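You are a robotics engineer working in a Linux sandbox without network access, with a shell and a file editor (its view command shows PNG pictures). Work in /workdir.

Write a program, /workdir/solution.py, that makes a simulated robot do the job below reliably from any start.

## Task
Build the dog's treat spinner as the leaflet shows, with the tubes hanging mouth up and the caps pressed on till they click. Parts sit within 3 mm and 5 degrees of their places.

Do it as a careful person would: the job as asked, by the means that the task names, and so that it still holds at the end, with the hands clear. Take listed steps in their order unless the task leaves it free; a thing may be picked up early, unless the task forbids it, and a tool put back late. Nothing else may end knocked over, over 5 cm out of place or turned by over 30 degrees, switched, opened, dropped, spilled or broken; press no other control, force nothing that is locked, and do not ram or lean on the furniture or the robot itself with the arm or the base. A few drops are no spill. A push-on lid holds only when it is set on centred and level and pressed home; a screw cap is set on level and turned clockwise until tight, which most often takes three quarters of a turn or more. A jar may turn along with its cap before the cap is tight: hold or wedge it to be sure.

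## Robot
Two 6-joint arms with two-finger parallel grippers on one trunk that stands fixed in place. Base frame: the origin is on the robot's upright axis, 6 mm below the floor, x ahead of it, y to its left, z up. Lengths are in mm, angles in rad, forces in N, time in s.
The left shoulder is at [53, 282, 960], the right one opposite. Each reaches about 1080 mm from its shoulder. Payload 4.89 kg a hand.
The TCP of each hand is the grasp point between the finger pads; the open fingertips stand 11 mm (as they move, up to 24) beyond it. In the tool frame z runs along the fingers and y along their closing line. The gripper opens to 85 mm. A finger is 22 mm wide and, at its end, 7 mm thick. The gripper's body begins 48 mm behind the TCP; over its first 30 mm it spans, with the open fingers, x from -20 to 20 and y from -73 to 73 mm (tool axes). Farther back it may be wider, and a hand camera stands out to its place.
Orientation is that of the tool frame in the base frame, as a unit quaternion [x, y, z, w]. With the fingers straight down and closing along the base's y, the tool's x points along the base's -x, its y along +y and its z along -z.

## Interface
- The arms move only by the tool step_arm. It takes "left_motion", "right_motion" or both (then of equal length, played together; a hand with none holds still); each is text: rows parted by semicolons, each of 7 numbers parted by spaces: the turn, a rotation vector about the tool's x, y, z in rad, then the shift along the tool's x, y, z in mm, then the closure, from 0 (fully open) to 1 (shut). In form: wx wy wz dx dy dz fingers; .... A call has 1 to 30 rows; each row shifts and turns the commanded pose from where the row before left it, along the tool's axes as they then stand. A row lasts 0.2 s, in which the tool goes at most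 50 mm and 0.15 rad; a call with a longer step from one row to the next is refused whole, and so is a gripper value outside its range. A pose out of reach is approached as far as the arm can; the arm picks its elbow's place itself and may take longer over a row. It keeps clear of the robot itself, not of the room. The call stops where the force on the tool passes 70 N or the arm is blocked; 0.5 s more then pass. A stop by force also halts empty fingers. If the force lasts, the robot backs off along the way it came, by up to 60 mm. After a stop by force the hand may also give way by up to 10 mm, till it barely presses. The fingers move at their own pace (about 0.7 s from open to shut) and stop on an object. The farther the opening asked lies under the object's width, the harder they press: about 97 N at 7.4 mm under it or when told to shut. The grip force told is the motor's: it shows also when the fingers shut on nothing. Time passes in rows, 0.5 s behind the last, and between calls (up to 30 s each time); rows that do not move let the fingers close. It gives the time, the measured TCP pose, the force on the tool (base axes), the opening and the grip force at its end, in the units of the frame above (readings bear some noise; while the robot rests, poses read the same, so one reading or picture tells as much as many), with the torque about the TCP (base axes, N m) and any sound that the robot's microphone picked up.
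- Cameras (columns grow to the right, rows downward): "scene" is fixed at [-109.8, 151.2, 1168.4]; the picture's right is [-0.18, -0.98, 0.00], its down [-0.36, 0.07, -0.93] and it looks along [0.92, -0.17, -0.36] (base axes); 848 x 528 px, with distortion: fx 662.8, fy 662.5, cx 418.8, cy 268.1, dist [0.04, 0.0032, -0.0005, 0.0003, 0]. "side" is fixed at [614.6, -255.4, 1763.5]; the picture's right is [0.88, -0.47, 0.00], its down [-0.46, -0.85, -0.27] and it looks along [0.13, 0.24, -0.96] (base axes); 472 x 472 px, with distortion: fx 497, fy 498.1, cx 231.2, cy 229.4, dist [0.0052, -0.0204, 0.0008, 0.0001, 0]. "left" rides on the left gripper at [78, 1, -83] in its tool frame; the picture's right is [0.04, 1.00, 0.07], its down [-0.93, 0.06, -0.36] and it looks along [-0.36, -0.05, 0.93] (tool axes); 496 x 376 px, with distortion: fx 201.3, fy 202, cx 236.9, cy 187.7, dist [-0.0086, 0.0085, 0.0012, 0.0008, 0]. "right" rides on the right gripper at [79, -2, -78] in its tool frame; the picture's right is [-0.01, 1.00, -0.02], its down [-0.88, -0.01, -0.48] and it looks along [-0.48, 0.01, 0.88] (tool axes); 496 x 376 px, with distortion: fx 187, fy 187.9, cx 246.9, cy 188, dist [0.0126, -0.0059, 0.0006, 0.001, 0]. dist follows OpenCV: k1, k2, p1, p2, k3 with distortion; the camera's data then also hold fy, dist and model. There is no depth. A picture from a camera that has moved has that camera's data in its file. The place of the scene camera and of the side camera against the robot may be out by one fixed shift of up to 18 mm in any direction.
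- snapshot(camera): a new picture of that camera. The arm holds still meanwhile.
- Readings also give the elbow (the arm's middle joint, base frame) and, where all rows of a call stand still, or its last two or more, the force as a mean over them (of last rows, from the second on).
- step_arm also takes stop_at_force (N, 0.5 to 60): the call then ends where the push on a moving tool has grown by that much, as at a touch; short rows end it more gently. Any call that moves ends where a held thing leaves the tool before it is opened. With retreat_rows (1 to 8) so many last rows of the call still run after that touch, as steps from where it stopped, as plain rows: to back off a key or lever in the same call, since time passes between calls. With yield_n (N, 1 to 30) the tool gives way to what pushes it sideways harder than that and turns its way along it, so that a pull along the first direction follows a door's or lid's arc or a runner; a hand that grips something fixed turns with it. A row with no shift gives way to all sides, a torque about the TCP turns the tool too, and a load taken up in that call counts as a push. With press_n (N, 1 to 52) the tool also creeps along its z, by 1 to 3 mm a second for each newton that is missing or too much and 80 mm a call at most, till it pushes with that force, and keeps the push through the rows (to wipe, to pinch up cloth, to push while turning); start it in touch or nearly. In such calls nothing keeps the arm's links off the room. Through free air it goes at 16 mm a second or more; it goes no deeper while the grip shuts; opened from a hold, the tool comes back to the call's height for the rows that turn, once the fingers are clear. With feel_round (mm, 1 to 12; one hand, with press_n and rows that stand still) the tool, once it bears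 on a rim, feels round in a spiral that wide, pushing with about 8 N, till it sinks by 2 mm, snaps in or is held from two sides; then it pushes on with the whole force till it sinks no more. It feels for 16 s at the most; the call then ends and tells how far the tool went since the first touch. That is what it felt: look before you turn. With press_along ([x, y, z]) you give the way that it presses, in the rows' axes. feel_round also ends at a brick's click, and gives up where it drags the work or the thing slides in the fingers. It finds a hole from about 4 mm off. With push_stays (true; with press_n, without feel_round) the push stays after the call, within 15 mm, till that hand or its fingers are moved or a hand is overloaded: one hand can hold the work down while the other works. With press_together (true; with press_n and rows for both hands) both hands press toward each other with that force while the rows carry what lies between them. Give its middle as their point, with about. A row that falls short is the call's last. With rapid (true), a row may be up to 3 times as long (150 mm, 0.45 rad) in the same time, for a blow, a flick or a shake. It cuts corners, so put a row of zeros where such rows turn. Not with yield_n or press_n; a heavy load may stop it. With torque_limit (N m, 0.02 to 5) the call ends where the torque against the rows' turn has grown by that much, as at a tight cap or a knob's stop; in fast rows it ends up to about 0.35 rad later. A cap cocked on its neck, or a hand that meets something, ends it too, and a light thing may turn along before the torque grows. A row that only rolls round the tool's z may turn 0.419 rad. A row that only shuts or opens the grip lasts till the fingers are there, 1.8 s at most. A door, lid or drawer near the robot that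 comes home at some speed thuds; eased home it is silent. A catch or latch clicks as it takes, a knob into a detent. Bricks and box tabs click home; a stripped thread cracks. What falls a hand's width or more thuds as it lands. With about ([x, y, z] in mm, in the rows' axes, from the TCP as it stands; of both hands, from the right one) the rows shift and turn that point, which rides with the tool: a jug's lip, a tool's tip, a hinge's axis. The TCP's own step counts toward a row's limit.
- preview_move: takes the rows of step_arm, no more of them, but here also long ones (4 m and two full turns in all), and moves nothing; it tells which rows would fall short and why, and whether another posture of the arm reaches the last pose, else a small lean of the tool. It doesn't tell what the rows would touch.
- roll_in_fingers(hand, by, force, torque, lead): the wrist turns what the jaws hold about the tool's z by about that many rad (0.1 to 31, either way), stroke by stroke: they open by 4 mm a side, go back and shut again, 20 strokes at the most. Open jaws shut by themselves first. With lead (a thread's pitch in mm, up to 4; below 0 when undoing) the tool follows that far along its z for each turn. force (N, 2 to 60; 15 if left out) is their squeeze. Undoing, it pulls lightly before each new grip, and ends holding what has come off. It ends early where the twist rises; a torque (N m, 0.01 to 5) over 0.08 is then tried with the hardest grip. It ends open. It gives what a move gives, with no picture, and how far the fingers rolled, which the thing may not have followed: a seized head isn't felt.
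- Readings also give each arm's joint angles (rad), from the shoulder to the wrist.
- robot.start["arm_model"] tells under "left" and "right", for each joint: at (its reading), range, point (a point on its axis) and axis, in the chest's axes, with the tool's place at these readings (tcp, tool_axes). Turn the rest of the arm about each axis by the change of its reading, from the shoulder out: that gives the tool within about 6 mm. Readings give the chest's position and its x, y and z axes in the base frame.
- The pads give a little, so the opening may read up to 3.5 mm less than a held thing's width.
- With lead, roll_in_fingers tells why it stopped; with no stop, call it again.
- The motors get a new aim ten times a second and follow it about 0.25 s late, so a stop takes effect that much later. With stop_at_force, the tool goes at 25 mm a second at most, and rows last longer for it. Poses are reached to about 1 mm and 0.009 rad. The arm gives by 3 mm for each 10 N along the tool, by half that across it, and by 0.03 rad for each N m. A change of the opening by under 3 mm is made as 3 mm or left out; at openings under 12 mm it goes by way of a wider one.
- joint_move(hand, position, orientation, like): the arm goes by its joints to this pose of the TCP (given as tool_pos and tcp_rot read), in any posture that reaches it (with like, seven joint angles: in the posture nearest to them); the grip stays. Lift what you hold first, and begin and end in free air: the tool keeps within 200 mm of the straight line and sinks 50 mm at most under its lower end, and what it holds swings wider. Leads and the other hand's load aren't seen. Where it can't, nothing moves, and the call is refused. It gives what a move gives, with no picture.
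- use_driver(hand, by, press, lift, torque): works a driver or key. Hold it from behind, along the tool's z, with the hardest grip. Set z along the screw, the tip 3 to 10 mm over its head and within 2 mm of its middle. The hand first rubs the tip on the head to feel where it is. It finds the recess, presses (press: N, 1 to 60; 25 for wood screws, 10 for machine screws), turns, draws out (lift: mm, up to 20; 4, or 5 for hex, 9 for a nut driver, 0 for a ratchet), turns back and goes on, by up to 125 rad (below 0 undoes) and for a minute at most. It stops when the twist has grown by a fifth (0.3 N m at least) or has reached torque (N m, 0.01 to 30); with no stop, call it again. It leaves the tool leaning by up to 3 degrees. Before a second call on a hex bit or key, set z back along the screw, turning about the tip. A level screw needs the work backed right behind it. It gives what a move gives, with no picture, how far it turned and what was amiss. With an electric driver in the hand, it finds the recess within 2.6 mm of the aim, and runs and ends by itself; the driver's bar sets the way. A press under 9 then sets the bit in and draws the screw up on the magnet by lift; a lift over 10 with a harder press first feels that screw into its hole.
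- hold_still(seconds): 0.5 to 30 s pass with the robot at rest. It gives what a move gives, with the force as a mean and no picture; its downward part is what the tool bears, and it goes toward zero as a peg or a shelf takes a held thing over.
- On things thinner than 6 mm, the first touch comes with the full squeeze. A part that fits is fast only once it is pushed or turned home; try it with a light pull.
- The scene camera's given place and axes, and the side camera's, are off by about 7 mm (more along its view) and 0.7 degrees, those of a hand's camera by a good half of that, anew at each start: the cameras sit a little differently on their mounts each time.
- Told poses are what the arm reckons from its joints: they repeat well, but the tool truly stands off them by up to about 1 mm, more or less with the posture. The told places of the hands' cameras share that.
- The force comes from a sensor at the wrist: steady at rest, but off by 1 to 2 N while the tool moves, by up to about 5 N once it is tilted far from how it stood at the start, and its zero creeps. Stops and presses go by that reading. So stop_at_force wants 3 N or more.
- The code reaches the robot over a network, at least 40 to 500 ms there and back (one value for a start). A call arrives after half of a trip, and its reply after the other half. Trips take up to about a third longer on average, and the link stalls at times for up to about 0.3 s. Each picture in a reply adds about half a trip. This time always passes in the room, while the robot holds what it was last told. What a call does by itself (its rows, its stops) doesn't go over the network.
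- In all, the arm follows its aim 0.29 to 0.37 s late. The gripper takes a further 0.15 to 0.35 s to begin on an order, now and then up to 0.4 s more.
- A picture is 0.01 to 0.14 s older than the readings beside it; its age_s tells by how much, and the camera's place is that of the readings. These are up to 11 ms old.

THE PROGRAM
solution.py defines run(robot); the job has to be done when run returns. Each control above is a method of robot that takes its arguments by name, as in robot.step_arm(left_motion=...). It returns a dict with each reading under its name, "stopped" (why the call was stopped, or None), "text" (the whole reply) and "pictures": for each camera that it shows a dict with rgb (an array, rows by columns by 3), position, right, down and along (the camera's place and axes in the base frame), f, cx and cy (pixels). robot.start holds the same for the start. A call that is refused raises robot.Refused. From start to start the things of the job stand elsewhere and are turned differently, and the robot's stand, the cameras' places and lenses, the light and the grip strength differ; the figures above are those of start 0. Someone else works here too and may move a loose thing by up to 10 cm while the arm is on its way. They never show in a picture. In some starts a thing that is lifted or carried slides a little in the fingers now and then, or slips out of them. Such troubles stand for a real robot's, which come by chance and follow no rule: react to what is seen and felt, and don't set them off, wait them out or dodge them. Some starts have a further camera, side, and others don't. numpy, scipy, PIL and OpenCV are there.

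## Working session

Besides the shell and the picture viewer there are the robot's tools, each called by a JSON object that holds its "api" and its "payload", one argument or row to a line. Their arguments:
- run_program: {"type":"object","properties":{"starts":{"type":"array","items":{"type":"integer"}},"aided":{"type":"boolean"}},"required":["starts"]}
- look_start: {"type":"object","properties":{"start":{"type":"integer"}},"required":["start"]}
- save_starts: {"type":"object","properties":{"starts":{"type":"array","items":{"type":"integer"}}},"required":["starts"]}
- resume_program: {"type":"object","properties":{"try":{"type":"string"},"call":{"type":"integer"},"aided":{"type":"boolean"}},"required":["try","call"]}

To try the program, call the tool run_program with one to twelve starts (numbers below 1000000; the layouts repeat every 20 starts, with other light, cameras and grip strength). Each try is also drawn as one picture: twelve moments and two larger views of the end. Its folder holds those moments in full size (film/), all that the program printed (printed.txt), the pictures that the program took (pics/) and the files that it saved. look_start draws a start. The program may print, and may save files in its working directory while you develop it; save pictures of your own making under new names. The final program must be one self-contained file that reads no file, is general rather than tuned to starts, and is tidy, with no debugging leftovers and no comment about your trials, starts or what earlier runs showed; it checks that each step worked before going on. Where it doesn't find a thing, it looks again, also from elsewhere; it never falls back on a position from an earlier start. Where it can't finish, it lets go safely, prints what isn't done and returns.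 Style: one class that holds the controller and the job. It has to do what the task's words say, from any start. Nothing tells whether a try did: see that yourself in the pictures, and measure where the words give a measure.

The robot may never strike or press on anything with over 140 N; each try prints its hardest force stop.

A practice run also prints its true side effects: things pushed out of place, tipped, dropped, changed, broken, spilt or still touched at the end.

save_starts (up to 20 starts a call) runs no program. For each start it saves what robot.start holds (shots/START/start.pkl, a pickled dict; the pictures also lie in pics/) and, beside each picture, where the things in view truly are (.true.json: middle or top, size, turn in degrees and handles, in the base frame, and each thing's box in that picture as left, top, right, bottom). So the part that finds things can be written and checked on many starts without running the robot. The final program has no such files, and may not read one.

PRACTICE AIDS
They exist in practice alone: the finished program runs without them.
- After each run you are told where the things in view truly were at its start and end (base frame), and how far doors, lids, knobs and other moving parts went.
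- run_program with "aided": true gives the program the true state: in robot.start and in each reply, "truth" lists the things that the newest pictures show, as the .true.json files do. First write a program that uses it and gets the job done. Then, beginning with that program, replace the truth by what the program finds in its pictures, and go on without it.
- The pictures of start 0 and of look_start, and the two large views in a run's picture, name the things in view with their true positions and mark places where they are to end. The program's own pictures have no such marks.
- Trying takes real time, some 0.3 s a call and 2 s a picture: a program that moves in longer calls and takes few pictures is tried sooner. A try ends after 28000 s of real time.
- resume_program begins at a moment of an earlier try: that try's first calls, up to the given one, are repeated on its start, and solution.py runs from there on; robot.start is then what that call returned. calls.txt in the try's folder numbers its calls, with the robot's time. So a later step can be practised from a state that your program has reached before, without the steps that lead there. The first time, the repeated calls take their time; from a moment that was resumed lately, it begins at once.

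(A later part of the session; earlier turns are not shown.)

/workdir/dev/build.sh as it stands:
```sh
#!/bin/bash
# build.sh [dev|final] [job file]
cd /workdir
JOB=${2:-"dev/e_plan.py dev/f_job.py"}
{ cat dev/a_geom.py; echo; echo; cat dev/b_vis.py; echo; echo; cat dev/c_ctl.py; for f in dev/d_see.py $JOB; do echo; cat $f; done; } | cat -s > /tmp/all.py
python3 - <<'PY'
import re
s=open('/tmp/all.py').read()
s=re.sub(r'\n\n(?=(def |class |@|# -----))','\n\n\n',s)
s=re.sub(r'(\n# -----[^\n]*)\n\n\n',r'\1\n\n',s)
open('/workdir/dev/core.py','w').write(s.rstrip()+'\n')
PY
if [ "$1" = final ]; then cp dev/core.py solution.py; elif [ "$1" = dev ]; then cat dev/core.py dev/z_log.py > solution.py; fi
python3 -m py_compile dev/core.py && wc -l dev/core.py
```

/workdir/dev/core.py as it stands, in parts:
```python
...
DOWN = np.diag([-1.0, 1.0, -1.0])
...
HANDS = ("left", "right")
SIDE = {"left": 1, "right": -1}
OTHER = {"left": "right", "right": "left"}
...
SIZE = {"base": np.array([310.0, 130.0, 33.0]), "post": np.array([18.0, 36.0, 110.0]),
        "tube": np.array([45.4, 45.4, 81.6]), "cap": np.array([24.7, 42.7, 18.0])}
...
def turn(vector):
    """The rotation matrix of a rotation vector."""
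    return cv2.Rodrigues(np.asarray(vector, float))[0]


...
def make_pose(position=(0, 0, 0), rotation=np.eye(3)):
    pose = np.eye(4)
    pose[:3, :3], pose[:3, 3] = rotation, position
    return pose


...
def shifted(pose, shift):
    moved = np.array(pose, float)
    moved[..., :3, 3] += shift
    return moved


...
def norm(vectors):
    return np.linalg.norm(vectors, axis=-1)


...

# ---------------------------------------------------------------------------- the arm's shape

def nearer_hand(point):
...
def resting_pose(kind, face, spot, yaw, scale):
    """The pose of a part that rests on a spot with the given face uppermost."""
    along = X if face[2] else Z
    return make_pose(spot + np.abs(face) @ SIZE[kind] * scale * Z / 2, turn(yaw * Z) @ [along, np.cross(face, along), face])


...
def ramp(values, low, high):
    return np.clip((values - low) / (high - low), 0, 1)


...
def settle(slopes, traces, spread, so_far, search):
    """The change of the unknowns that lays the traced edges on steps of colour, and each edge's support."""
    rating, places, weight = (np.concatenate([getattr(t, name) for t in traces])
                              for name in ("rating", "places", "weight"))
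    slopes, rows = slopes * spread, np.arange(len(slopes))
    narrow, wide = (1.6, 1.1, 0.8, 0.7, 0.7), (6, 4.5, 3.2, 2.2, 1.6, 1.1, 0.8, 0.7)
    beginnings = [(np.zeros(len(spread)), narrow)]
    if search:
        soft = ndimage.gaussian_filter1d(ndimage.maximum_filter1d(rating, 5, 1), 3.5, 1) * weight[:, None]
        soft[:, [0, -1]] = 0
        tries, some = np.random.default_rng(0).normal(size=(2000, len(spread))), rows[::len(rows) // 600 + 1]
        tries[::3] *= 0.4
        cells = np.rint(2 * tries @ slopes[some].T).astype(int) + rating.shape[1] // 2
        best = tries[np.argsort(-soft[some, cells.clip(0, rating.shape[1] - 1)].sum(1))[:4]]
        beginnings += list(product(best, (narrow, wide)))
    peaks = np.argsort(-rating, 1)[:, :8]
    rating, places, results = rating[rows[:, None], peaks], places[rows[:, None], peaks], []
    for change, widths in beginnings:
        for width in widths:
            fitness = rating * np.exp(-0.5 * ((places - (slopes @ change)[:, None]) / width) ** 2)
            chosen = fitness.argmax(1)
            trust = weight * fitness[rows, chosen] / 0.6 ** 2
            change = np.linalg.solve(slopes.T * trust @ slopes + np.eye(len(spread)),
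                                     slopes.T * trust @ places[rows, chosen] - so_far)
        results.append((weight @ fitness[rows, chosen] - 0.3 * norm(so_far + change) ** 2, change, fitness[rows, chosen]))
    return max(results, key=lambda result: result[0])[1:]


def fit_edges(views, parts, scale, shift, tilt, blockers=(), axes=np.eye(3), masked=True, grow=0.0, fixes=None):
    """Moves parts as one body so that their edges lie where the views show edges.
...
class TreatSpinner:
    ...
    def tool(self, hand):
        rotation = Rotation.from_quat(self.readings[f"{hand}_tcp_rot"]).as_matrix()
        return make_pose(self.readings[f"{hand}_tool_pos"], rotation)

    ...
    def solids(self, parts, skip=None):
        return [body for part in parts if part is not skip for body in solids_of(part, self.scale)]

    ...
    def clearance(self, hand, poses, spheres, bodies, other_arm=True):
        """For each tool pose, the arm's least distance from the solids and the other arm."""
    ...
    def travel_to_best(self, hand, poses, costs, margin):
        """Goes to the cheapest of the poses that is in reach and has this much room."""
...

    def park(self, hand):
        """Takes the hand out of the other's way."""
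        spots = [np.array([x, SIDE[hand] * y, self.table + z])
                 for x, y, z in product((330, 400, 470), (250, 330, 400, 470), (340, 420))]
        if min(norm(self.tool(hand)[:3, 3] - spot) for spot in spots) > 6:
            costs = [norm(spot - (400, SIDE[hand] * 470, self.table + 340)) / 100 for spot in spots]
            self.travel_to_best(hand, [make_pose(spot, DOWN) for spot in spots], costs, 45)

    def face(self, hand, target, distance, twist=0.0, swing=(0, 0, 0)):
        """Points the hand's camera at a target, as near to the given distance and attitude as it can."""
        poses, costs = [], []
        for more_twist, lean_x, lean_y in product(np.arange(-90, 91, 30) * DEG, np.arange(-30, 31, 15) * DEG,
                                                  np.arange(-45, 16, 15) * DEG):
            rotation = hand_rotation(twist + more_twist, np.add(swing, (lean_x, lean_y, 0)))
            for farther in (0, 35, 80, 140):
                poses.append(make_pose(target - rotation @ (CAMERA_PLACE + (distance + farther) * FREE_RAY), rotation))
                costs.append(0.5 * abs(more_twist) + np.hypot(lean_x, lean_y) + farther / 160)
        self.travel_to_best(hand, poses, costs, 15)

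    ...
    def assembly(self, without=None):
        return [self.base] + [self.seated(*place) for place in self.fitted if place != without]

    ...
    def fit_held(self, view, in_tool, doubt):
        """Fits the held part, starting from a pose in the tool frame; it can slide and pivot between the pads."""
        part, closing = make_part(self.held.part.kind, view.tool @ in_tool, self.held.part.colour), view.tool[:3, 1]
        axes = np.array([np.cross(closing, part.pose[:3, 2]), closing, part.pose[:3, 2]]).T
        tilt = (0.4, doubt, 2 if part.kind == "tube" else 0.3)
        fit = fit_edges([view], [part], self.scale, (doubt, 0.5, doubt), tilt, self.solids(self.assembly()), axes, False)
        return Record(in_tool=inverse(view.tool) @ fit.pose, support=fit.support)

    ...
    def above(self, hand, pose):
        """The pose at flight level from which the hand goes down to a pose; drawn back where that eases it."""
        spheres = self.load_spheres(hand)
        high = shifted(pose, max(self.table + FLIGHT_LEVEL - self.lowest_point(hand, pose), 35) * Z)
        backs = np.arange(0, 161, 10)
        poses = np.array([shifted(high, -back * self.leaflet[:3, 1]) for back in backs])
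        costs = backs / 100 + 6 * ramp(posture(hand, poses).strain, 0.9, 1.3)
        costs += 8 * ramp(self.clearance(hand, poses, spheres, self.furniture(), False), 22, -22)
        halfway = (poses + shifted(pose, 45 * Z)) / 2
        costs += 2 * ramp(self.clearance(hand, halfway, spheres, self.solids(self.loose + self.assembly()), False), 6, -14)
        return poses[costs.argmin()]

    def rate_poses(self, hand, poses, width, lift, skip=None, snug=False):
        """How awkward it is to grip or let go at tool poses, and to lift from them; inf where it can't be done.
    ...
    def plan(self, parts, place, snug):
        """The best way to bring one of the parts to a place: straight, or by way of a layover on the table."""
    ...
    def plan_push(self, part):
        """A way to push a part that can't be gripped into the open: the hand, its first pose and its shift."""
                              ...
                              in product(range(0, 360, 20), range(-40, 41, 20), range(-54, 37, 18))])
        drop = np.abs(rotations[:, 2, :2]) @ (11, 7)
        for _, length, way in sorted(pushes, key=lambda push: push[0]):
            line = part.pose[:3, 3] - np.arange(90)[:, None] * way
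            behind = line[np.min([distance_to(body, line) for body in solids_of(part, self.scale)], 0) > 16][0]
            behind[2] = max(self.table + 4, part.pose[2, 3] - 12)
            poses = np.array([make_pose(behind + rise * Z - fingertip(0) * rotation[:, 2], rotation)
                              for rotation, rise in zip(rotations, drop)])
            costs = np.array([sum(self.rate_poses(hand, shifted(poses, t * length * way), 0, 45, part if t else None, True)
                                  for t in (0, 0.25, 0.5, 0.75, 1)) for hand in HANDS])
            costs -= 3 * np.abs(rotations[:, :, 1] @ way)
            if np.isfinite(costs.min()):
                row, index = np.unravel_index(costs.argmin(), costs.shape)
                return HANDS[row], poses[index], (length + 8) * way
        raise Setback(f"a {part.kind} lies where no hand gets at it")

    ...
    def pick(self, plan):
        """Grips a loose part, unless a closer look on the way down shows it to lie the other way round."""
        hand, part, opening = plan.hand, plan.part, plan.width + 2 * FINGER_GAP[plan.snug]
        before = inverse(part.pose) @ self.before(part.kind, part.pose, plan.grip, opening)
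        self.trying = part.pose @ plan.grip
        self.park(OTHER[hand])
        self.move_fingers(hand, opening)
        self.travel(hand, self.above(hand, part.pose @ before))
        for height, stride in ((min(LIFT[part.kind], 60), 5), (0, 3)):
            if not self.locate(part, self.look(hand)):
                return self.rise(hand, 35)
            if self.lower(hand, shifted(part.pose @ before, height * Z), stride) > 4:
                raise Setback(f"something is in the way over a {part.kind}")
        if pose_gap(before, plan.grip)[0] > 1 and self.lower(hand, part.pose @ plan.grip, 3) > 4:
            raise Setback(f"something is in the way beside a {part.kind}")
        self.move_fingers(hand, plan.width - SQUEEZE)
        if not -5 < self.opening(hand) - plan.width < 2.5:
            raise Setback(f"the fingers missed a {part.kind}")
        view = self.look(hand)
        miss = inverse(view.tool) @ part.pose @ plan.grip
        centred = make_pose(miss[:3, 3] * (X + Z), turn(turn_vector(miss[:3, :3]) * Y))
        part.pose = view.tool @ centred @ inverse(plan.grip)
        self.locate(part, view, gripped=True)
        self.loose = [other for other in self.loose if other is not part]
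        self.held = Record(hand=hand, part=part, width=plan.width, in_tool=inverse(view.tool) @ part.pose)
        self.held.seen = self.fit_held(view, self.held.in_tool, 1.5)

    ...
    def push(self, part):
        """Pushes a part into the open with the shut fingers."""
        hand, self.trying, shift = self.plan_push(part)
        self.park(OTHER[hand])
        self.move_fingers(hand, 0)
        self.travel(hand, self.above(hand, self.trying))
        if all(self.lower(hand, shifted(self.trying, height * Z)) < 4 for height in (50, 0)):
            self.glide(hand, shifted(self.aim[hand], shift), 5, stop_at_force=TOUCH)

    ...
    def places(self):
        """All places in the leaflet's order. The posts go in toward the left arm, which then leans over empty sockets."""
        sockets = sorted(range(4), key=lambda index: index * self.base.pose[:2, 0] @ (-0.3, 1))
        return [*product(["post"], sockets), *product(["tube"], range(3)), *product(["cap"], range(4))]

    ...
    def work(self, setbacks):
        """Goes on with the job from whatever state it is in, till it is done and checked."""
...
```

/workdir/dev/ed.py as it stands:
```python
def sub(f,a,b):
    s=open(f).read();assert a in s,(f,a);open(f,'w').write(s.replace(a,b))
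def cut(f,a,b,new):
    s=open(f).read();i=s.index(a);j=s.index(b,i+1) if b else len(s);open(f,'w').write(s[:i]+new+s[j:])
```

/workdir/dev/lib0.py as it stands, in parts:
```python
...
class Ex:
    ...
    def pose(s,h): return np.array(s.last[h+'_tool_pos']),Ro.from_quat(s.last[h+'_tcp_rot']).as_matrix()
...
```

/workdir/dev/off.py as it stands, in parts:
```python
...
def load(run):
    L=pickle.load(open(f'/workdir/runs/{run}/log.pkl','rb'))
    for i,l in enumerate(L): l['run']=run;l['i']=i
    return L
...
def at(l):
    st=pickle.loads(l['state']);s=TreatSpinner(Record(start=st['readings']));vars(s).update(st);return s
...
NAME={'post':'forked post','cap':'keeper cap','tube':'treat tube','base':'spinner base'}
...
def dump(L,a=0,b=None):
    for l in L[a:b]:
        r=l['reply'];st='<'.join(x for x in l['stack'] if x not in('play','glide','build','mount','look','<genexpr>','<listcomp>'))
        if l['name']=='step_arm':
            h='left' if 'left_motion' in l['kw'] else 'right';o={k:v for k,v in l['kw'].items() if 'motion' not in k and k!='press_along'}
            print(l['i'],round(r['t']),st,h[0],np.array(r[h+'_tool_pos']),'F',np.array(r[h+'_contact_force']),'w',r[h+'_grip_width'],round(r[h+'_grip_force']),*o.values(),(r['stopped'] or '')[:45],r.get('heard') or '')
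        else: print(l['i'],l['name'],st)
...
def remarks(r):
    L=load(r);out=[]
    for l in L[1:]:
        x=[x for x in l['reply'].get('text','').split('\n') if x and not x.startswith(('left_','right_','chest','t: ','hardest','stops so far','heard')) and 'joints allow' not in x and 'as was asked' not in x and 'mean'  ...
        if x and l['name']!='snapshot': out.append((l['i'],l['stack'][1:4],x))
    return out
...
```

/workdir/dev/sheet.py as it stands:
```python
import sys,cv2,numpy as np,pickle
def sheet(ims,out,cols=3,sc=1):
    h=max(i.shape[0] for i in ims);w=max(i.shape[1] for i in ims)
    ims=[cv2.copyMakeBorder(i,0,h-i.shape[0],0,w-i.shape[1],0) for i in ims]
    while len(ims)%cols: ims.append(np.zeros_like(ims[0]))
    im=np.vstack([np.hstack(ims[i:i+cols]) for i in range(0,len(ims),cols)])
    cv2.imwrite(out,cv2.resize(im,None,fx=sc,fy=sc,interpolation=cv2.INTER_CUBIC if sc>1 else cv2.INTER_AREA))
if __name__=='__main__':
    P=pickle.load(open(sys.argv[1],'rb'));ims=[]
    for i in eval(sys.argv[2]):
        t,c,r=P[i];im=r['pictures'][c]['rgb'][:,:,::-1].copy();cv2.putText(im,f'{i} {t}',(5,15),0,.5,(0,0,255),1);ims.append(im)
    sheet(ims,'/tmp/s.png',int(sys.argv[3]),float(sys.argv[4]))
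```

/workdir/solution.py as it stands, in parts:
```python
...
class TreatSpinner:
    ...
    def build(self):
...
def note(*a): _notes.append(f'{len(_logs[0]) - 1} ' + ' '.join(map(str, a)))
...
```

```bash
cd /workdir/dev; cp -r /workdir/dev /tmp/dev_ctx6_start; python3 - <<'E'
from ed import *
sub('b_vis.py','''    return make_pose(spot + np.abs(face) @ SIZE[kind] * scale * Z / 2, turn(yaw * Z) @ [along, np.cross(face, along), face])
''','''    height = np.abs(face) @ SIZE[kind] * scale
    return make_pose(spot + height / 2 * Z, turn(yaw * Z) @ [along, np.cross(face, along), face])
''')
sub('b_vis.py','''        results.append((weight @ fitness[rows, chosen] - 0.3 * norm(so_far + change) ** 2, change, fitness[rows, chosen]))
''','''        support = fitness[rows, chosen]
        results.append((weight @ support - 0.3 * norm(so_far + change) ** 2, change, support))
''')
sub('d_see.py','''        tilt = (0.4, doubt, 2 if part.kind == "tube" else 0.3)
        fit = fit_edges([view], [part], self.scale, (doubt, 0.5, doubt), tilt, self.solids(self.assembly()), axes, False)
''','''        shift, tilt = (doubt, 0.5, doubt), (0.4, doubt, 2 if part.kind == "tube" else 0.3)
        fit = fit_edges([view], [part], self.scale, shift, tilt, self.solids(self.assembly()), axes, masked=False)
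''')
sub('e_plan.py','''        halfway = (poses + shifted(pose, 45 * Z)) / 2
        costs += 2 * ramp(self.clearance(hand, halfway, spheres, self.solids(self.loose + self.assembly()), False), 6, -14)
''','''        halfway, parts = (poses + shifted(pose, 45 * Z)) / 2, self.solids(self.loose + self.assembly())
        costs += 2 * ramp(self.clearance(hand, halfway, spheres, parts, False), 6, -14)
''')
sub('e_plan.py','''            costs = np.array([sum(self.rate_poses(hand, shifted(poses, t * length * way), 0, 45, part if t else None, True)
                                  for t in (0, 0.25, 0.5, 0.75, 1)) for hand in HANDS])
''','''            costs = np.array([sum(self.rate_poses(hand, shifted(poses, far * way), 0, 45, part if far else None, True)
                                  for far in np.linspace(0, length, 5)) for hand in HANDS])
''')
sub('f_job.py','''"""All places in the leaflet's order. The posts go in toward the left arm, which then leans over empty sockets."""''',
 '''"""All places in the leaflet's order. The posts go in toward the left arm, which leans over empty sockets."""''')
cut('c_ctl.py','    def park(self, hand):','    def face(','''    def park(self, hand, work=(0, 0, 0)):
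        """Takes the hand out of the way of the other, which is about to work at a point."""
        aside = 470 if SIDE[hand] * work[1] < 200 else 750
        best = np.array([400, SIDE[hand] * aside, self.table + 340])
        spots = [best + (x, -SIDE[hand] * y, z) for x, y, z in product((-70, 0, 70), (0, 70, 140, 220), (0, 80))]
        if min(norm(self.tool(hand)[:3, 3] - spot) for spot in spots) > 6:
            self.travel_to_best(hand, [make_pose(spot, DOWN) for spot in spots], norm(spots - best) / 100, 45)

''')
sub('f_job.py','''        self.trying = part.pose @ plan.grip
        self.park(OTHER[hand])
''','''        self.trying = part.pose @ plan.grip
        self.park(OTHER[hand], part.pose[:3, 3])
''')
sub('f_job.py','''        hand, self.trying, shift = self.plan_push(part)
        self.park(OTHER[hand])
''','''        hand, self.trying, shift = self.plan_push(part)
        self.park(OTHER[hand], part.pose[:3, 3])
''')
sub('a_geom.py','''# ---------------------------------------------------------------------------- the arm's shape
''','''# ---------------------------------------------------------------------------- the arms
''')
sub('build.sh','if [ "$1" = final ]; then cp dev/core.py solution.py;','if [ "$1" = final ]; then grep -v "^ *note(" dev/core.py > solution.py; python3 -m py_compile solution.py; rm -rf __pycache__;')
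E
./build.sh none; cat lay.py; cat mc.py
```

```text
1739 dev/core.py
from off import *
import geo
def layout(k):
    T=geo.truth(k)
    if k in(10,12): T=things(load(f'007_start{k}'))
    if k==12: T+=[dict(name=NAME[n],centre=c,yaw=y) for n,c,y in [('post',[600,103,747],-1),('post',[626,201,747],-8),('post',[767,108,747],-13),('post',[766,204,747],-21),('tube',[517,-346,778],176),('tube',[707,-392,778],-177),('tube',[792,-362,778],-94),('cap',[743,308,747],-72),('cap',[611,-378,747],-2),('cap',[632,-434,747],-81),('cap',[557,-254,747],-26)] if not any(norm(np.subtract(t['centre'],c))<3 for t in T)]
    T=[t for i,t in enumerate(T) if not any(u['name']==t['name'] and norm(np.subtract(t['centre'],u['centre'])[:2])<15 for u in T[:i])]
    s=TreatSpinner(Record(start=pickle.load(open(f'/workdir/shots/{k}/start.pkl','rb'))))
    b=[t for t in T if t['name']=='spinner base'][0];s.scale=b['size'][0]/310;s.table=b['foot_top_z'][0]
    s.base=make_part('base',make_pose((*b['centre'][:2],s.table+16.5*s.scale),turn(b['yaw']*DEG*Z)))
    lf={1:(989,161,-85),3:(1129,196,-92),10:(1005,143,-91),12:(985,-25,-96),14:(1129,129,-96),7:(1089,11,-90)}.get(k)
    if not lf:
        l=[t for t in T if t['name']=='leaflet' and t['yaw']<0 and t['centre'][1]>-300]
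        lf=(*l[0]['centre'][:2],l[0]['yaw']) if l else (b['centre'][0]+208,b['centre'][1]+115,-90)
    s.leaflet=make_pose((*lf[:2],s.table),turn(lf[2]*DEG*Z))
    if s.base.pose[:3,0]@s.leaflet[:3,0]<0: s.base.pose=s.base.pose@HALF_TURN
    col=list(TUBE_COLOURS);s.table_end=-350 if k in(3,14) else -378
    for kind in ('post','tube','cap'):
        for t in T:
            if t['name']==NAME[kind]: s.loose.append(make_part(kind,resting_pose(kind,FACES[kind][0],np.array([*t['centre'][:2],s.table]),t['yaw']*DEG,s.scale),col.pop() if kind=='tube' else None))
    s.clutter=[solid(make_pose(t['centre'],turn(t['yaw']*DEG*Z)),np.array(t['size'])/2+(3,3,8)) for t in T if t['name'].endswith((' tin',' box')) and 'size' in t]+[block(s.leaflet@make_pose((u,-95,0),turn(-14*DEG*X)),(-2,0,0),(2,170,220)) for u in PROPS]
    s.order=list(np.random.default_rng(k).permutation(TUBE_COLOURS));return s
if __name__=='__main__':
  for k in eval(sys.argv[1]):
    s=layout(k);t=time.time();out=[]
    for place in s.places():
        w=s.seated(*place);o=''
        for n in range(3):
            parts=[p for p in s.loose if (p.kind,p.colour)==(w.kind,w.colour)]
            if not parts: o='none';break
            p=s.plan(parts,place,False) or s.plan(parts,place,True)
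            if not p: o+='FAIL';break
            o+='S'*p.snug
            o+=f"{p.hand[0]}{np.degrees(np.arccos(min(1,-(p.part.pose@p.grip)[2,2]))):.0f}:{p.cost:.1f}"
            if p.layover is None: s.loose=[q for q in s.loose if q is not p.part];break
            p.part.pose=p.layover;o+='>'
        s.fitted.append(place);out.append(o)
    print(k,' '.join(out),f'{time.time()-t:.0f}s',flush=True)
from lay import *
import copy
LAY={}
def case(seed):
    R=np.random.default_rng(seed);k=seed%20
    if k not in LAY: LAY[k]=layout(k);LAY[k].robot=None;LAY[k].readings={a:b for a,b in LAY[k].readings.items() if a!='pictures'}
    s=copy.deepcopy(LAY[k]);P=s.places();n=R.integers(11);place=P[n]
    for p in P[:n+1]:
        w=s.seated(*p);c=[q for q in s.loose if (q.kind,q.colour)==(w.kind,w.colour)]
        if not c: return None
        part=c[R.integers(len(c))];s.loose=[q for q in s.loose if q is not part]
    s.fitted=P[:n];kind=part.kind
    o=part.pose[:3,3]+max(0,R.uniform(-.5,.5))*(s.seat(*place)-part.pose)[:3,3];o[2]=s.table
    d=R.normal(size=3)*(1,1,0)*{'post':55,'tube':140,'cap':90}[kind]
    F=FACES[kind];face=F[R.choice(len(F),p={'post':[.43,.43,.07,.07,0,0],'tube':[.06,.45,.45,.04],'cap':[.3,.17,.17,.03,.03,.3]}[kind])]
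    y=R.uniform(0,6.3);sp=make_pose(0,turn(R.choice([-29,29,10])*DEG*Z*(kind=='tube' and not face[2])))
    bodies=s.solids(s.loose+s.assembly())+s.clutter+[s.furniture()[1]]+[block(s.leaflet,(u-1.5,-93,0),(u+1.5,90,200)) for u in (310,566,730)]+[block(s.leaflet,(228,55,0),(1500,90,200))]
    pose=None
    for t in np.linspace(0,1,60):
        q=resting_pose(kind,face,o+t*d,y,s.scale)@sp;b=part_spheres(kind,q,s.scale)
        if min((distance_to(x,b[:,:3])-b[:,3]).min() for x in bodies)>1.5: pose=q
        elif pose is not None: break
    if pose is None: return None
    part.pose=pose;s.loose.append(part);return s,part,place,face
def solve(s,part,place):
    o=''
    for n in range(7):
        p=s.plan([part],place,False) or s.plan([part],place,True)
        if not p:
            try: h,a,d=s.plan_push(part)
            except Setback: return o+'FAIL'
            part.pose=shifted(part.pose,d);o+=f'push{(d@s.leaflet[:3,:2]).round()}>';continue
        o+=f"{p.hand[0]}{p.cost:.0f}"+'s'*p.snug
        if p.layover is None: return o
        part.pose=p.layover;o+='>'
    return o+'LOOP'
if __name__=='__main__':
    tot={}
    for seed in eval(sys.argv[1]):
        c=case(seed)
        if not c: continue
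        s,part,place,face=c;uv=carry(inverse(s.leaflet),part.pose[:3,3])[:2].round();t=time.time();xy=part.pose[:2,3].round()
        b=carry(inverse(s.base.pose),part.pose[:3,3])[:2].round()
        o='OFF' if uv[1]<-470 or uv[0]<s.table_end else solve(s,part,place)
        key=(part.kind,o[-4:] if o[-1] in 'FLP' else o.count('>'));tot[key]=tot.get(key,0)+1
        if o[-1] in 'LP' or len(sys.argv)>2: print(seed,place,face.astype(int),'uv',uv,'xy',xy,'b',b,o,round(time.time()-t),flush=True)
    print(sorted(tot.items(),key=str))
```

```bash
cd /workdir/dev; export OMP_NUM_THREADS=1; cat resume.py; python3 resume.py 022_start66 325; tail -12 ../solution.py | cut -c1-200
```

```text
# resume.py RUN CALL : builds a solution.py that goes on from that call with the logged state
import subprocess,base64,sys
subprocess.run(['/workdir/dev/build.sh','dev'])
from off import *
L=load(sys.argv[1]);c=int(sys.argv[2]);st=pickle.loads(L[c+1]['state'])
for k in ('readings','aim','aim_known'): st.pop(k)
st['closure']=pickle.loads(L[c]['state'])['closure']
if 'clicked_home' in st: st['clicked']=st.pop('clicked_home')
if not isinstance(st['clicked'],set): st['clicked']=set()
open('/workdir/solution.py','a').write(f'''
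def _run(robot):
    import base64
    s = TreatSpinner(robot); vars(s).update(_pickle.loads(base64.b64decode({base64.b64encode(pickle.dumps(st))!r})))
    with suppress(Setback):
        {sys.argv[3] if len(sys.argv)>3 else 'pass'}
    s.build()
''')
1739 dev/core.py
def run(robot):
    r = _Log(robot); t = _time.process_time()
    try: _run(r)
    finally:
        open('notes.txt', 'w').write('\n'.join(_notes) + '\n'); _pickle.dump(r.log, open('log.pkl', 'wb')); print('cpu', round(_time.process_time() - t), 'calls', len(r.log))

def _run(robot):
    import base64
    s = TreatSpinner(robot); vars(s).update(_pickle.loads(base64.b64decode(b'gASVJhoAAAAAAAB9lCiMB2Nsb3N1cmWUfZQojARsZWZ0lEc/593KZ2ERPYwFcmlnaHSURz/kXp6/5TnsdYwMY2FtZXJhX21vdW50lH2UKIwEbGVmdJSMFm51bXB
    with suppress(Setback):
        pass
    s.build()
```

{"api": "resume_program", "payload": {
  "try": "022_start66",
  "call": 325,
  "aided": true
}}

```text
start 66: the program ran to its end; ended at 1284 s after 235 calls; force stops 0; side effects: none; picture: runs/023_start66/film.png
truly, at the start (base frame, mm): spinner base middle [755.0, -5.0, 747.0], turned -89.0 degrees; forked post middle [573.0, 180.0, 739.0], turned 30.0 degrees; forked post middle [579.0, 301.0, 739.0], turned -3.0 degrees; forked post middle [790.0, 211.0, 739.0], turned 6.0 degrees; forked post middle [744.0, 328.0, 739.0], turned 9.0 degrees; treat tube middle [620.0, -223.0, 771.0], turned -131.0 degrees; treat tube middle [587.0, -386.0, 771.0], turned -18.0 degrees; treat tube middle [699.0, -255.0, 771.0], turned -118.0 degrees; keeper cap middle [540.0, -31.0, 739.0], turned 43.0 degrees; keeper cap middle [593.0, -84.0, 739.0], turned 156.0 degrees; keeper cap middle [545.0, -251.0, 739.0], turned -154.0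 degrees; keeper cap middle [576.0, -161.0, 739.0], turned -64.0 degrees; ear wipes box middle [754.0, -398.0, 768.0], turned -142.0 degrees
truly, at the end (base frame, mm): spinner base middle [755.0, -5.0, 747.0], turned -89.0 degrees; forked post middle [755.0, 35.0, 798.0], turned -89.0 degrees; forked post middle [758.0, -124.0, 798.0], turned -89.0 degrees; forked post middle [753.0, 114.0, 798.0], turned -89.0 degrees; forked post middle [757.0, -45.0, 798.0], turned -88.0 degrees; treat tube middle [753.0, 75.0, 818.0], turned -88.0 degrees; treat tube middle [755.0, -5.0, 818.0], turned -88.0 degrees; treat tube middle [758.0, -84.0, 818.0], turned 91.0 degrees; keeper cap middle [753.0, 114.0, 853.0], turned 91.0 degrees; keeper cap middle [757.0, -45.0, 853.0], turned 92.0 degrees; keeper cap middle [758.0, -124.0, 853.0], turned -89.0 degrees; keeper cap middle [755.0, 35.0, 853.0], turned -89.0 degrees; puppy chews box middle [550.0, -599.0, 747.0], turned -84.0 degrees; paw balm tin middle [637.0, -518.0, 745.0], turned -68.0 degrees
truly, parts that move: shelter carton left bottom flap turns from 90 (shut) to 0 (open) degrees: 0 at the start, 0 to 0 on the way, 0 at the end; shelter carton back bottom flap turns from 90 (shut) to 0 (open) degrees: 0 at the start, 0 to 0 on the way, 0 at the end; shelter carton right bottom flap turns from 90 (shut) to 0 (open) degrees: -0 at the start, -0 to -0 on the way, -0 at the end; shelter carton back wall turns from 90 (shut) to 0 (open) degrees: 178 at the start, 178 to 178 on the way, 178 at the end
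The spinner is built.
cpu 31 calls 236
```

```bash
cd /workdir/dev; export OMP_NUM_THREADS=1; grep -v '^[0-9]*    ' ../runs/023_start66/notes.txt; python3 -c "
from off import *
print(remarks('023_start66'))
L=load('023_start66');dump(L,27,60)" | cut -c1-170; ./build.sh dev
```

```text
28 ('tube', 1) left 4.2 True False 834.5
47 ('tube', 1) left 0.0 False False 894.9
69 ('tube', 2) right 0.0 False False 946.2
104 ('cap', 0) left 0.5 False False 1022.1
135 ('cap', 1) left 0.5 False False 1084.1
165 ('cap', 2) left 0.5 False False 1143.5
195 ('cap', 3) right 0.5 False False 1200.8
[]
27 834 travel<travel_to_best<face<circle<search<scan<work<_run r [ 570.8 -433.   916.9] F [-0.3 -0.2  0. ] w 30.8 0  
28 snapshot circle<search<scan<work<_run
29 846 travel<travel_to_best<park<pick<work<_run r [ 398.8 -749.1 1070.6] F [-0.5 -0.3 -0.4] w 30.8 0  
30 848 move_fingers<pick<work<_run l [ 399.3  470.1 1068.7] F [0.6 0.  0.3] w 57.1 0  
31 853 travel<pick<work<_run l [ 530.8 -426.1  901.4] F [ 0.  -0.1  0.1] w 57.1 0  
32 snapshot pick<work<_run
33 858 lower<pick<work<_run l [ 530.  -427.5  823.4] F [-0.2 -0.5  0.8] w 57.1 0 5.0  
34 snapshot pick<work<_run
35 864 lower<pick<work<_run l [ 529.6 -426.7  763.3] F [-0.4 -0.7  0.8] w 57.1 0 5.0  
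36 866 move_fingers<pick<work<_run l [ 529.7 -426.7  763.3] F [-0.7 -0.4  0.9] w 43.9 21  
37 snapshot pick<work<_run
38 870 rise<work<_run l [ 529.9 -427.   909.4] F [-0.3  0.2 -0.5] w 43.9 22  
39 875 travel<lay_down<work<_run l [616.6  30.4 903.6] F [ 2.1  0.5 -0.3] w 43.9 22  
40 snapshot lay_down<work<_run
41 882 lower<lay_down<work<_run l [616.3  29.3 767. ] F [ 2.4  0.7 -0.2] w 43.9 22 5.0  
42 885 lower<lay_down<work<_run l [616.3  29.1 761. ] F [2.5 1.  0.5] w 43.9 22 5.0 stopped in row 6 (left hand): the force on th 
43 886 move_fingers<let_go<lay_down<work<_run l [616.3  29.1 761. ] F [ 2.4  0.9 -0.3] w 57.6 0  
44 889 let_go<lay_down<work<_run l [630.4  60.6 781.3] F [ 1.6  0.6 -0.4] w 57.6 0  
45 892 rise<let_go<lay_down<work<_run l [630.6  60.4 894.2] F [ 1.7  0.6 -0.5] w 57.6 0  
46 snapshot let_go<lay_down<work<_run
47 895 move_fingers<let_go<lay_down<work<_run l [630.8  60.4 893.9] F [ 1.7  0.6 -0.3] w 30.4 0  
48 898 travel<travel_to_best<park<pick<work<_run r [ 400.2 -471.5 1070.5] F [-0.6 -0.5 -0.3] w 30.8 0  
49 900 move_fingers<pick<work<_run l [630.8  60.4 894. ] F [ 1.9  0.5 -0.4] w 57.6 0  
50 906 travel<pick<work<_run l [609.9  22.7 895.8] F [ 0.2 -0.5  0.3] w 57.6 0  
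51 snapshot pick<work<_run
52 910 lower<pick<work<_run l [609.3  20.7 864.4] F [ 0.2  0.1 -0.2] w 57.6 0 5.0  
53 snapshot pick<work<_run
54 916 lower<pick<work<_run l [609.8  20.2 804.4] F [ 0.3 -0.2 -0.1] w 57.6 0 5.0  
55 918 move_fingers<pick<work<_run l [609.8  20.2 804.6] F [0.4 0.1 0.6] w 45.6 21  
56 snapshot pick<work<_run
57 921 rise<work<_run l [609.5  20.7 950.3] F [-0.2 -0.4 -0.8] w 45.6 22  
58 924 travel<line_up<insert<work<_run l [755.4  -1.1 950.3] F [ 0.4 -0.1 -0.8] w 45.6 22  
59 snapshot line_up<insert<work<_run
1739 dev/core.py
```

View /workdir/runs/022_start47/film.png

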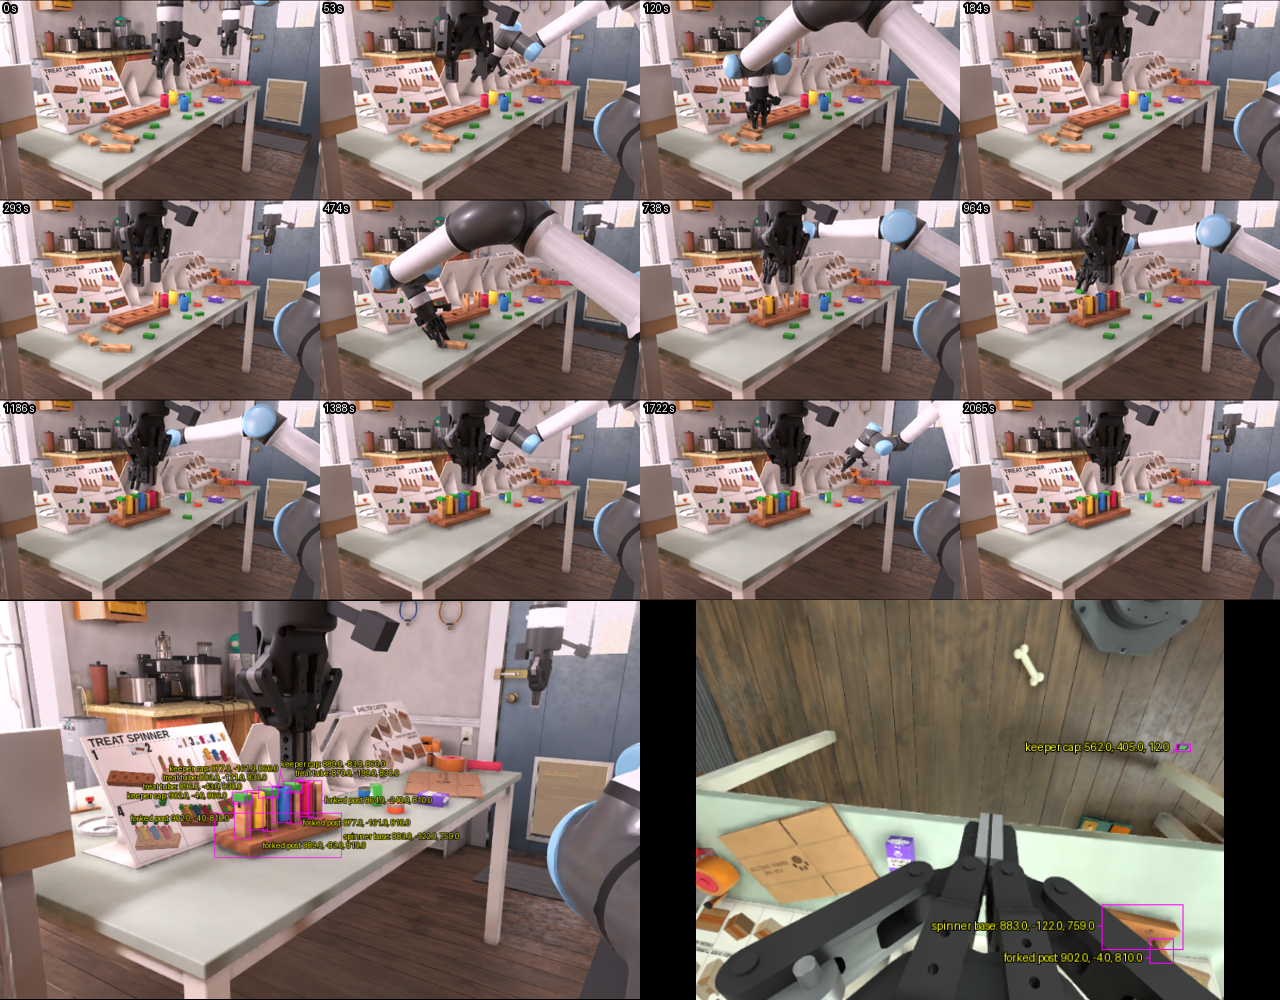

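```bash
cd /workdir/dev; export OMP_NUM_THREADS=1; cat > t20.py <<'E'
from off import *
import os
for d in sorted(glob.glob('/workdir/runs/*/log.pkl')):
    r=d.split('/')[-2]
    if not any(r.startswith(p) for p in sys.argv[1].split(',')): continue
    L=load(r);n=0;G=[]
    for l in L[1:]:
        rep=l['reply']
        if l['name']!='step_arm': continue
        h='left' if 'left_motion' in l['kw'] else 'right'
        if l['stack'][1:3]==['move_fingers','pick'] and rep[h+'_grip_force']>5: G.append(rep[h+'_grip_force'])
        if rep['stopped'] and 'left the tool' in rep['stopped']:
            s=at(l);n+=1
            g=[m for m in L[:l['i']] if 'move_fingers' in m['stack']][-1]
            tool=make_pose(rep[h+'_tool_pos'],Rotation.from_quat(rep[h+'_tcp_rot']).as_matrix())
            c=(tool@s.held.in_tool)[:3,3];kind=s.held.part.kind
            known=[p.pose[:3,3] for p in s.loose+s.assembly() if p.kind==kind]
            T=[t for m in L[l['i']+1:l['i']+30] for t in m['truth'] or [] if m['name']=='snapshot' and t['name']==NAME[kind] and all(norm(k-t['centre'])>12 for k in known)]
            e=np.array(T[-1]['centre']) if T else np.full(3,np.nan)
            print('   ',l['i'],kind,'F',g['reply'][h+'_grip_force'],'t',round(rep['t']-g['reply']['t'],1),'h',round(c[2]-s.table),'lean',round(np.degrees(np.arccos(min(1,-tool[2,2])))),'moved',(e-c)[:2].round(),np.round(norm((e-c)[:2])),'in tool',((e-c)*(1,1,0)@tool[:3,:3]).round(),rep.get('heard'))
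    print(r,'picks',len(G),'F',np.round(np.median(G)) if G else 0,'slips',n,flush=True)
E
python3 t20.py 008,009,010,011,012,018,022 2>&1 | cut -c1-200
```

```text
008_start6 picks 0 F 0 slips 0
009_start6 picks 1 F 92.0 slips 0
    52 post F 92.2 t 1.9 h 88 lean 30 moved [  8. 120.] 120.0 in tool [-59.  99. -34.] None
    80 post F 92.6 t 1.6 h 60 lean 40 moved [ -0. 123.] 123.0 in tool [-20. 120. -17.] None
    222 post F 92.5 t 6.7 h 236 lean 37 moved [-66. -54.] 86.0 in tool [-12. -74.  42.] thud
010_start6 picks 8 F 93.0 slips 3
011_start0 picks 13 F 97.0 slips 0
011_start1 picks 11 F 36.0 slips 0
011_start18 picks 3 F 20.0 slips 0
    246 tube F 34.9 t 4.0 h 185 lean 30 moved [244.  -3.] 244.0 in tool [-203.  -67.  117.] thud
011_start3 picks 10 F 35.0 slips 1
    331 cap F 38.8 t 2.6 h 155 lean 30 moved [nan nan] nan in tool [nan nan nan] thud
012_start14 picks 13 F 39.0 slips 1
    83 post F 19.8 t 3.6 h 155 lean 30 moved [ 67. -38.] 77.0 in tool [-38. -63. -22.] thud
012_start18 picks 14 F 20.0 slips 1
012_start22 picks 10 F 40.0 slips 0
    143 post F 34.9 t 5.9 h 217 lean 40 moved [  3. -11.] 11.0 in tool [ -4. -10.   4.] thud
    255 tube F 34.4 t 4.7 h 188 lean 30 moved [ 204. -109.] 231.0 in tool [-192.   66.  110.] None
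012_start3 picks 11 F 35.0 slips 2
012_start6 picks 13 F 93.0 slips 0
    171 post F 86.6 t 1.9 h 89 lean 30 moved [-2.  7.] 7.0 in tool [2. 7. 1.] None
012_start7 picks 16 F 87.0 slips 1
    116 post F 21.7 t 2.4 h 154 lean 0 moved [-6. -0.] 6.0 in tool [6. 0. 0.] thud
018_start11 picks 12 F 22.0 slips 1
    218 cap F 59.9 t 2.9 h 155 lean 0 moved [-1.  6.] 6.0 in tool [-4.  4.  0.] thud
    271 cap F 60.1 t 2.5 h 117 lean 0 moved [ 27. -24.] 37.0 in tool [-35.  12.   0.] None
018_start13 picks 13 F 60.0 slips 2
018_start15 picks 13 F 67.0 slips 0
018_start16 picks 13 F 47.0 slips 0
018_start17 picks 14 F 37.0 slips 0
    129 post F 52.6 t 1.9 h 92 lean 30 moved [-3.  0.] 3.0 in tool [2. 0. 1.] None
018_start19 picks 15 F 53.0 slips 1
018_start2 picks 13 F 65.0 slips 0
    107 post F 89.0 t 4.8 h 229 lean 28 moved [-14.  13.] 19.0 in tool [15.  8.  7.] thud
    175 post F 88.6 t 2.4 h 119 lean 10 moved [-7. -6.] 9.0 in tool [ 5. -8. -1.] None
    316 tube F 88.4 t 3.5 h 186 lean 30 moved [  88. -193.] 212.0 in tool [-174.   69.  100.] thud
018_start23 picks 19 F 89.0 slips 3
018_start4 picks 13 F 52.0 slips 0
018_start5 picks 19 F 93.0 slips 0
018_start8 picks 12 F 69.0 slips 0
018_start9 picks 13 F 89.0 slips 0
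022_start25 picks 13 F 95.0 slips 0
022_start29 picks 12 F 77.0 slips 0
022_start34 picks 14 F 70.0 slips 0
022_start43 picks 15 F 62.0 slips 0
    202 post F 74.5 t 3.1 h 131 lean 10 moved [  9. -22.] 24.0 in tool [-10. -22.   2.] None
    409 cap F 74.5 t 3.7 h 154 lean 20 moved [-190.  461.] 498.0 in tool [ 430.  197. -157.] thud
022_start47 picks 16 F 75.0 slips 2
022_start52 picks 12 F 97.0 slips 0
022_start60 picks 13 F 64.0 slips 0
022_start61 picks 11 F 50.0 slips 0
    52 post F 21.8 t 3.7 h 154 lean 40 moved [-6.  1.] 6.0 in tool [4. 4. 3.] thud
    104 post F 21.3 t 2.3 h 54 lean 0 moved [ 1. -0.] 1.0 in tool [-1. -0.  0.] None
    193 post F 21.7 t 2.9 h 109 lean 40 moved [-3.  1.] 3.0 in tool [2. 1. 2.] None
    325 tube F 21.6 t 3.4 h 168 lean 10 moved [-67. -44.] 80.0 in tool [ 50. -62.  -9.] None
    591 cap F 21.9 t 5.2 h 155 lean 0 moved [-61.  -8.] 62.0 in tool [23. 57.  0.] thud
022_start66 picks 22 F 22.0 slips 5
022_start70 picks 12 F 71.0 slips 0
022_start78 picks 13 F 73.0 slips 0
022_start83 picks 14 F 79.0 slips 0
```

```bash
cd /workdir; for r in runs/013* runs/014* runs/015* runs/016* runs/017*; do echo $r; sort $r/printed.txt | uniq -c | cut -c1-120; done
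```

```text
runs/013_start22
      1 45.1 None
      1 [('fork', [803.0, 14.0, 808.0], [750.0, 866.0]), ('keep', [803.0, 14.0, 869.0], [859.0, 878.0])]
      1 [('fork', [803.0, 14.0, 813.0], [754.0, 871.0]), ('keep', [803.0, 14.0, 873.0], [864.0, 883.0])]
      1 [('fork', [803.0, 14.0, 818.0], [759.0, 876.0]), ('keep', [803.0, 14.0, 878.0], [869.0, 888.0])]
      1 [-0.7, 0.2, -2.4] [803.1, 14.1, 894.2] None
      1 [-0.8, -0.2, -1.5] [803.0, 13.4, 888.9] None
      1 snap 56.8
runs/014_start3
      1 Not done: tube 3, cap 1, cap 2, cap 3, cap 4
      2 Setback: a tube had to be pushed into the open.
     12 Setback: a tube lies where no hand gets at it.
      1 cpu 149 calls 420
runs/015_start3
      1 Not done: tube 3, cap 1, cap 2, cap 3, cap 4
      3 Setback: a tube is no longer where it was.
      9 Setback: no blue tube is to be seen.
      2 Setback: something is in the way over a tube.
      1 cpu 187 calls 552
runs/016_start3
      1 The spinner is built.
      1 cpu 19 calls 204
runs/017_start14
      4 Setback: something is in the way over a cap.
      1 The spinner is built.
      1 cpu 37 calls 230
```

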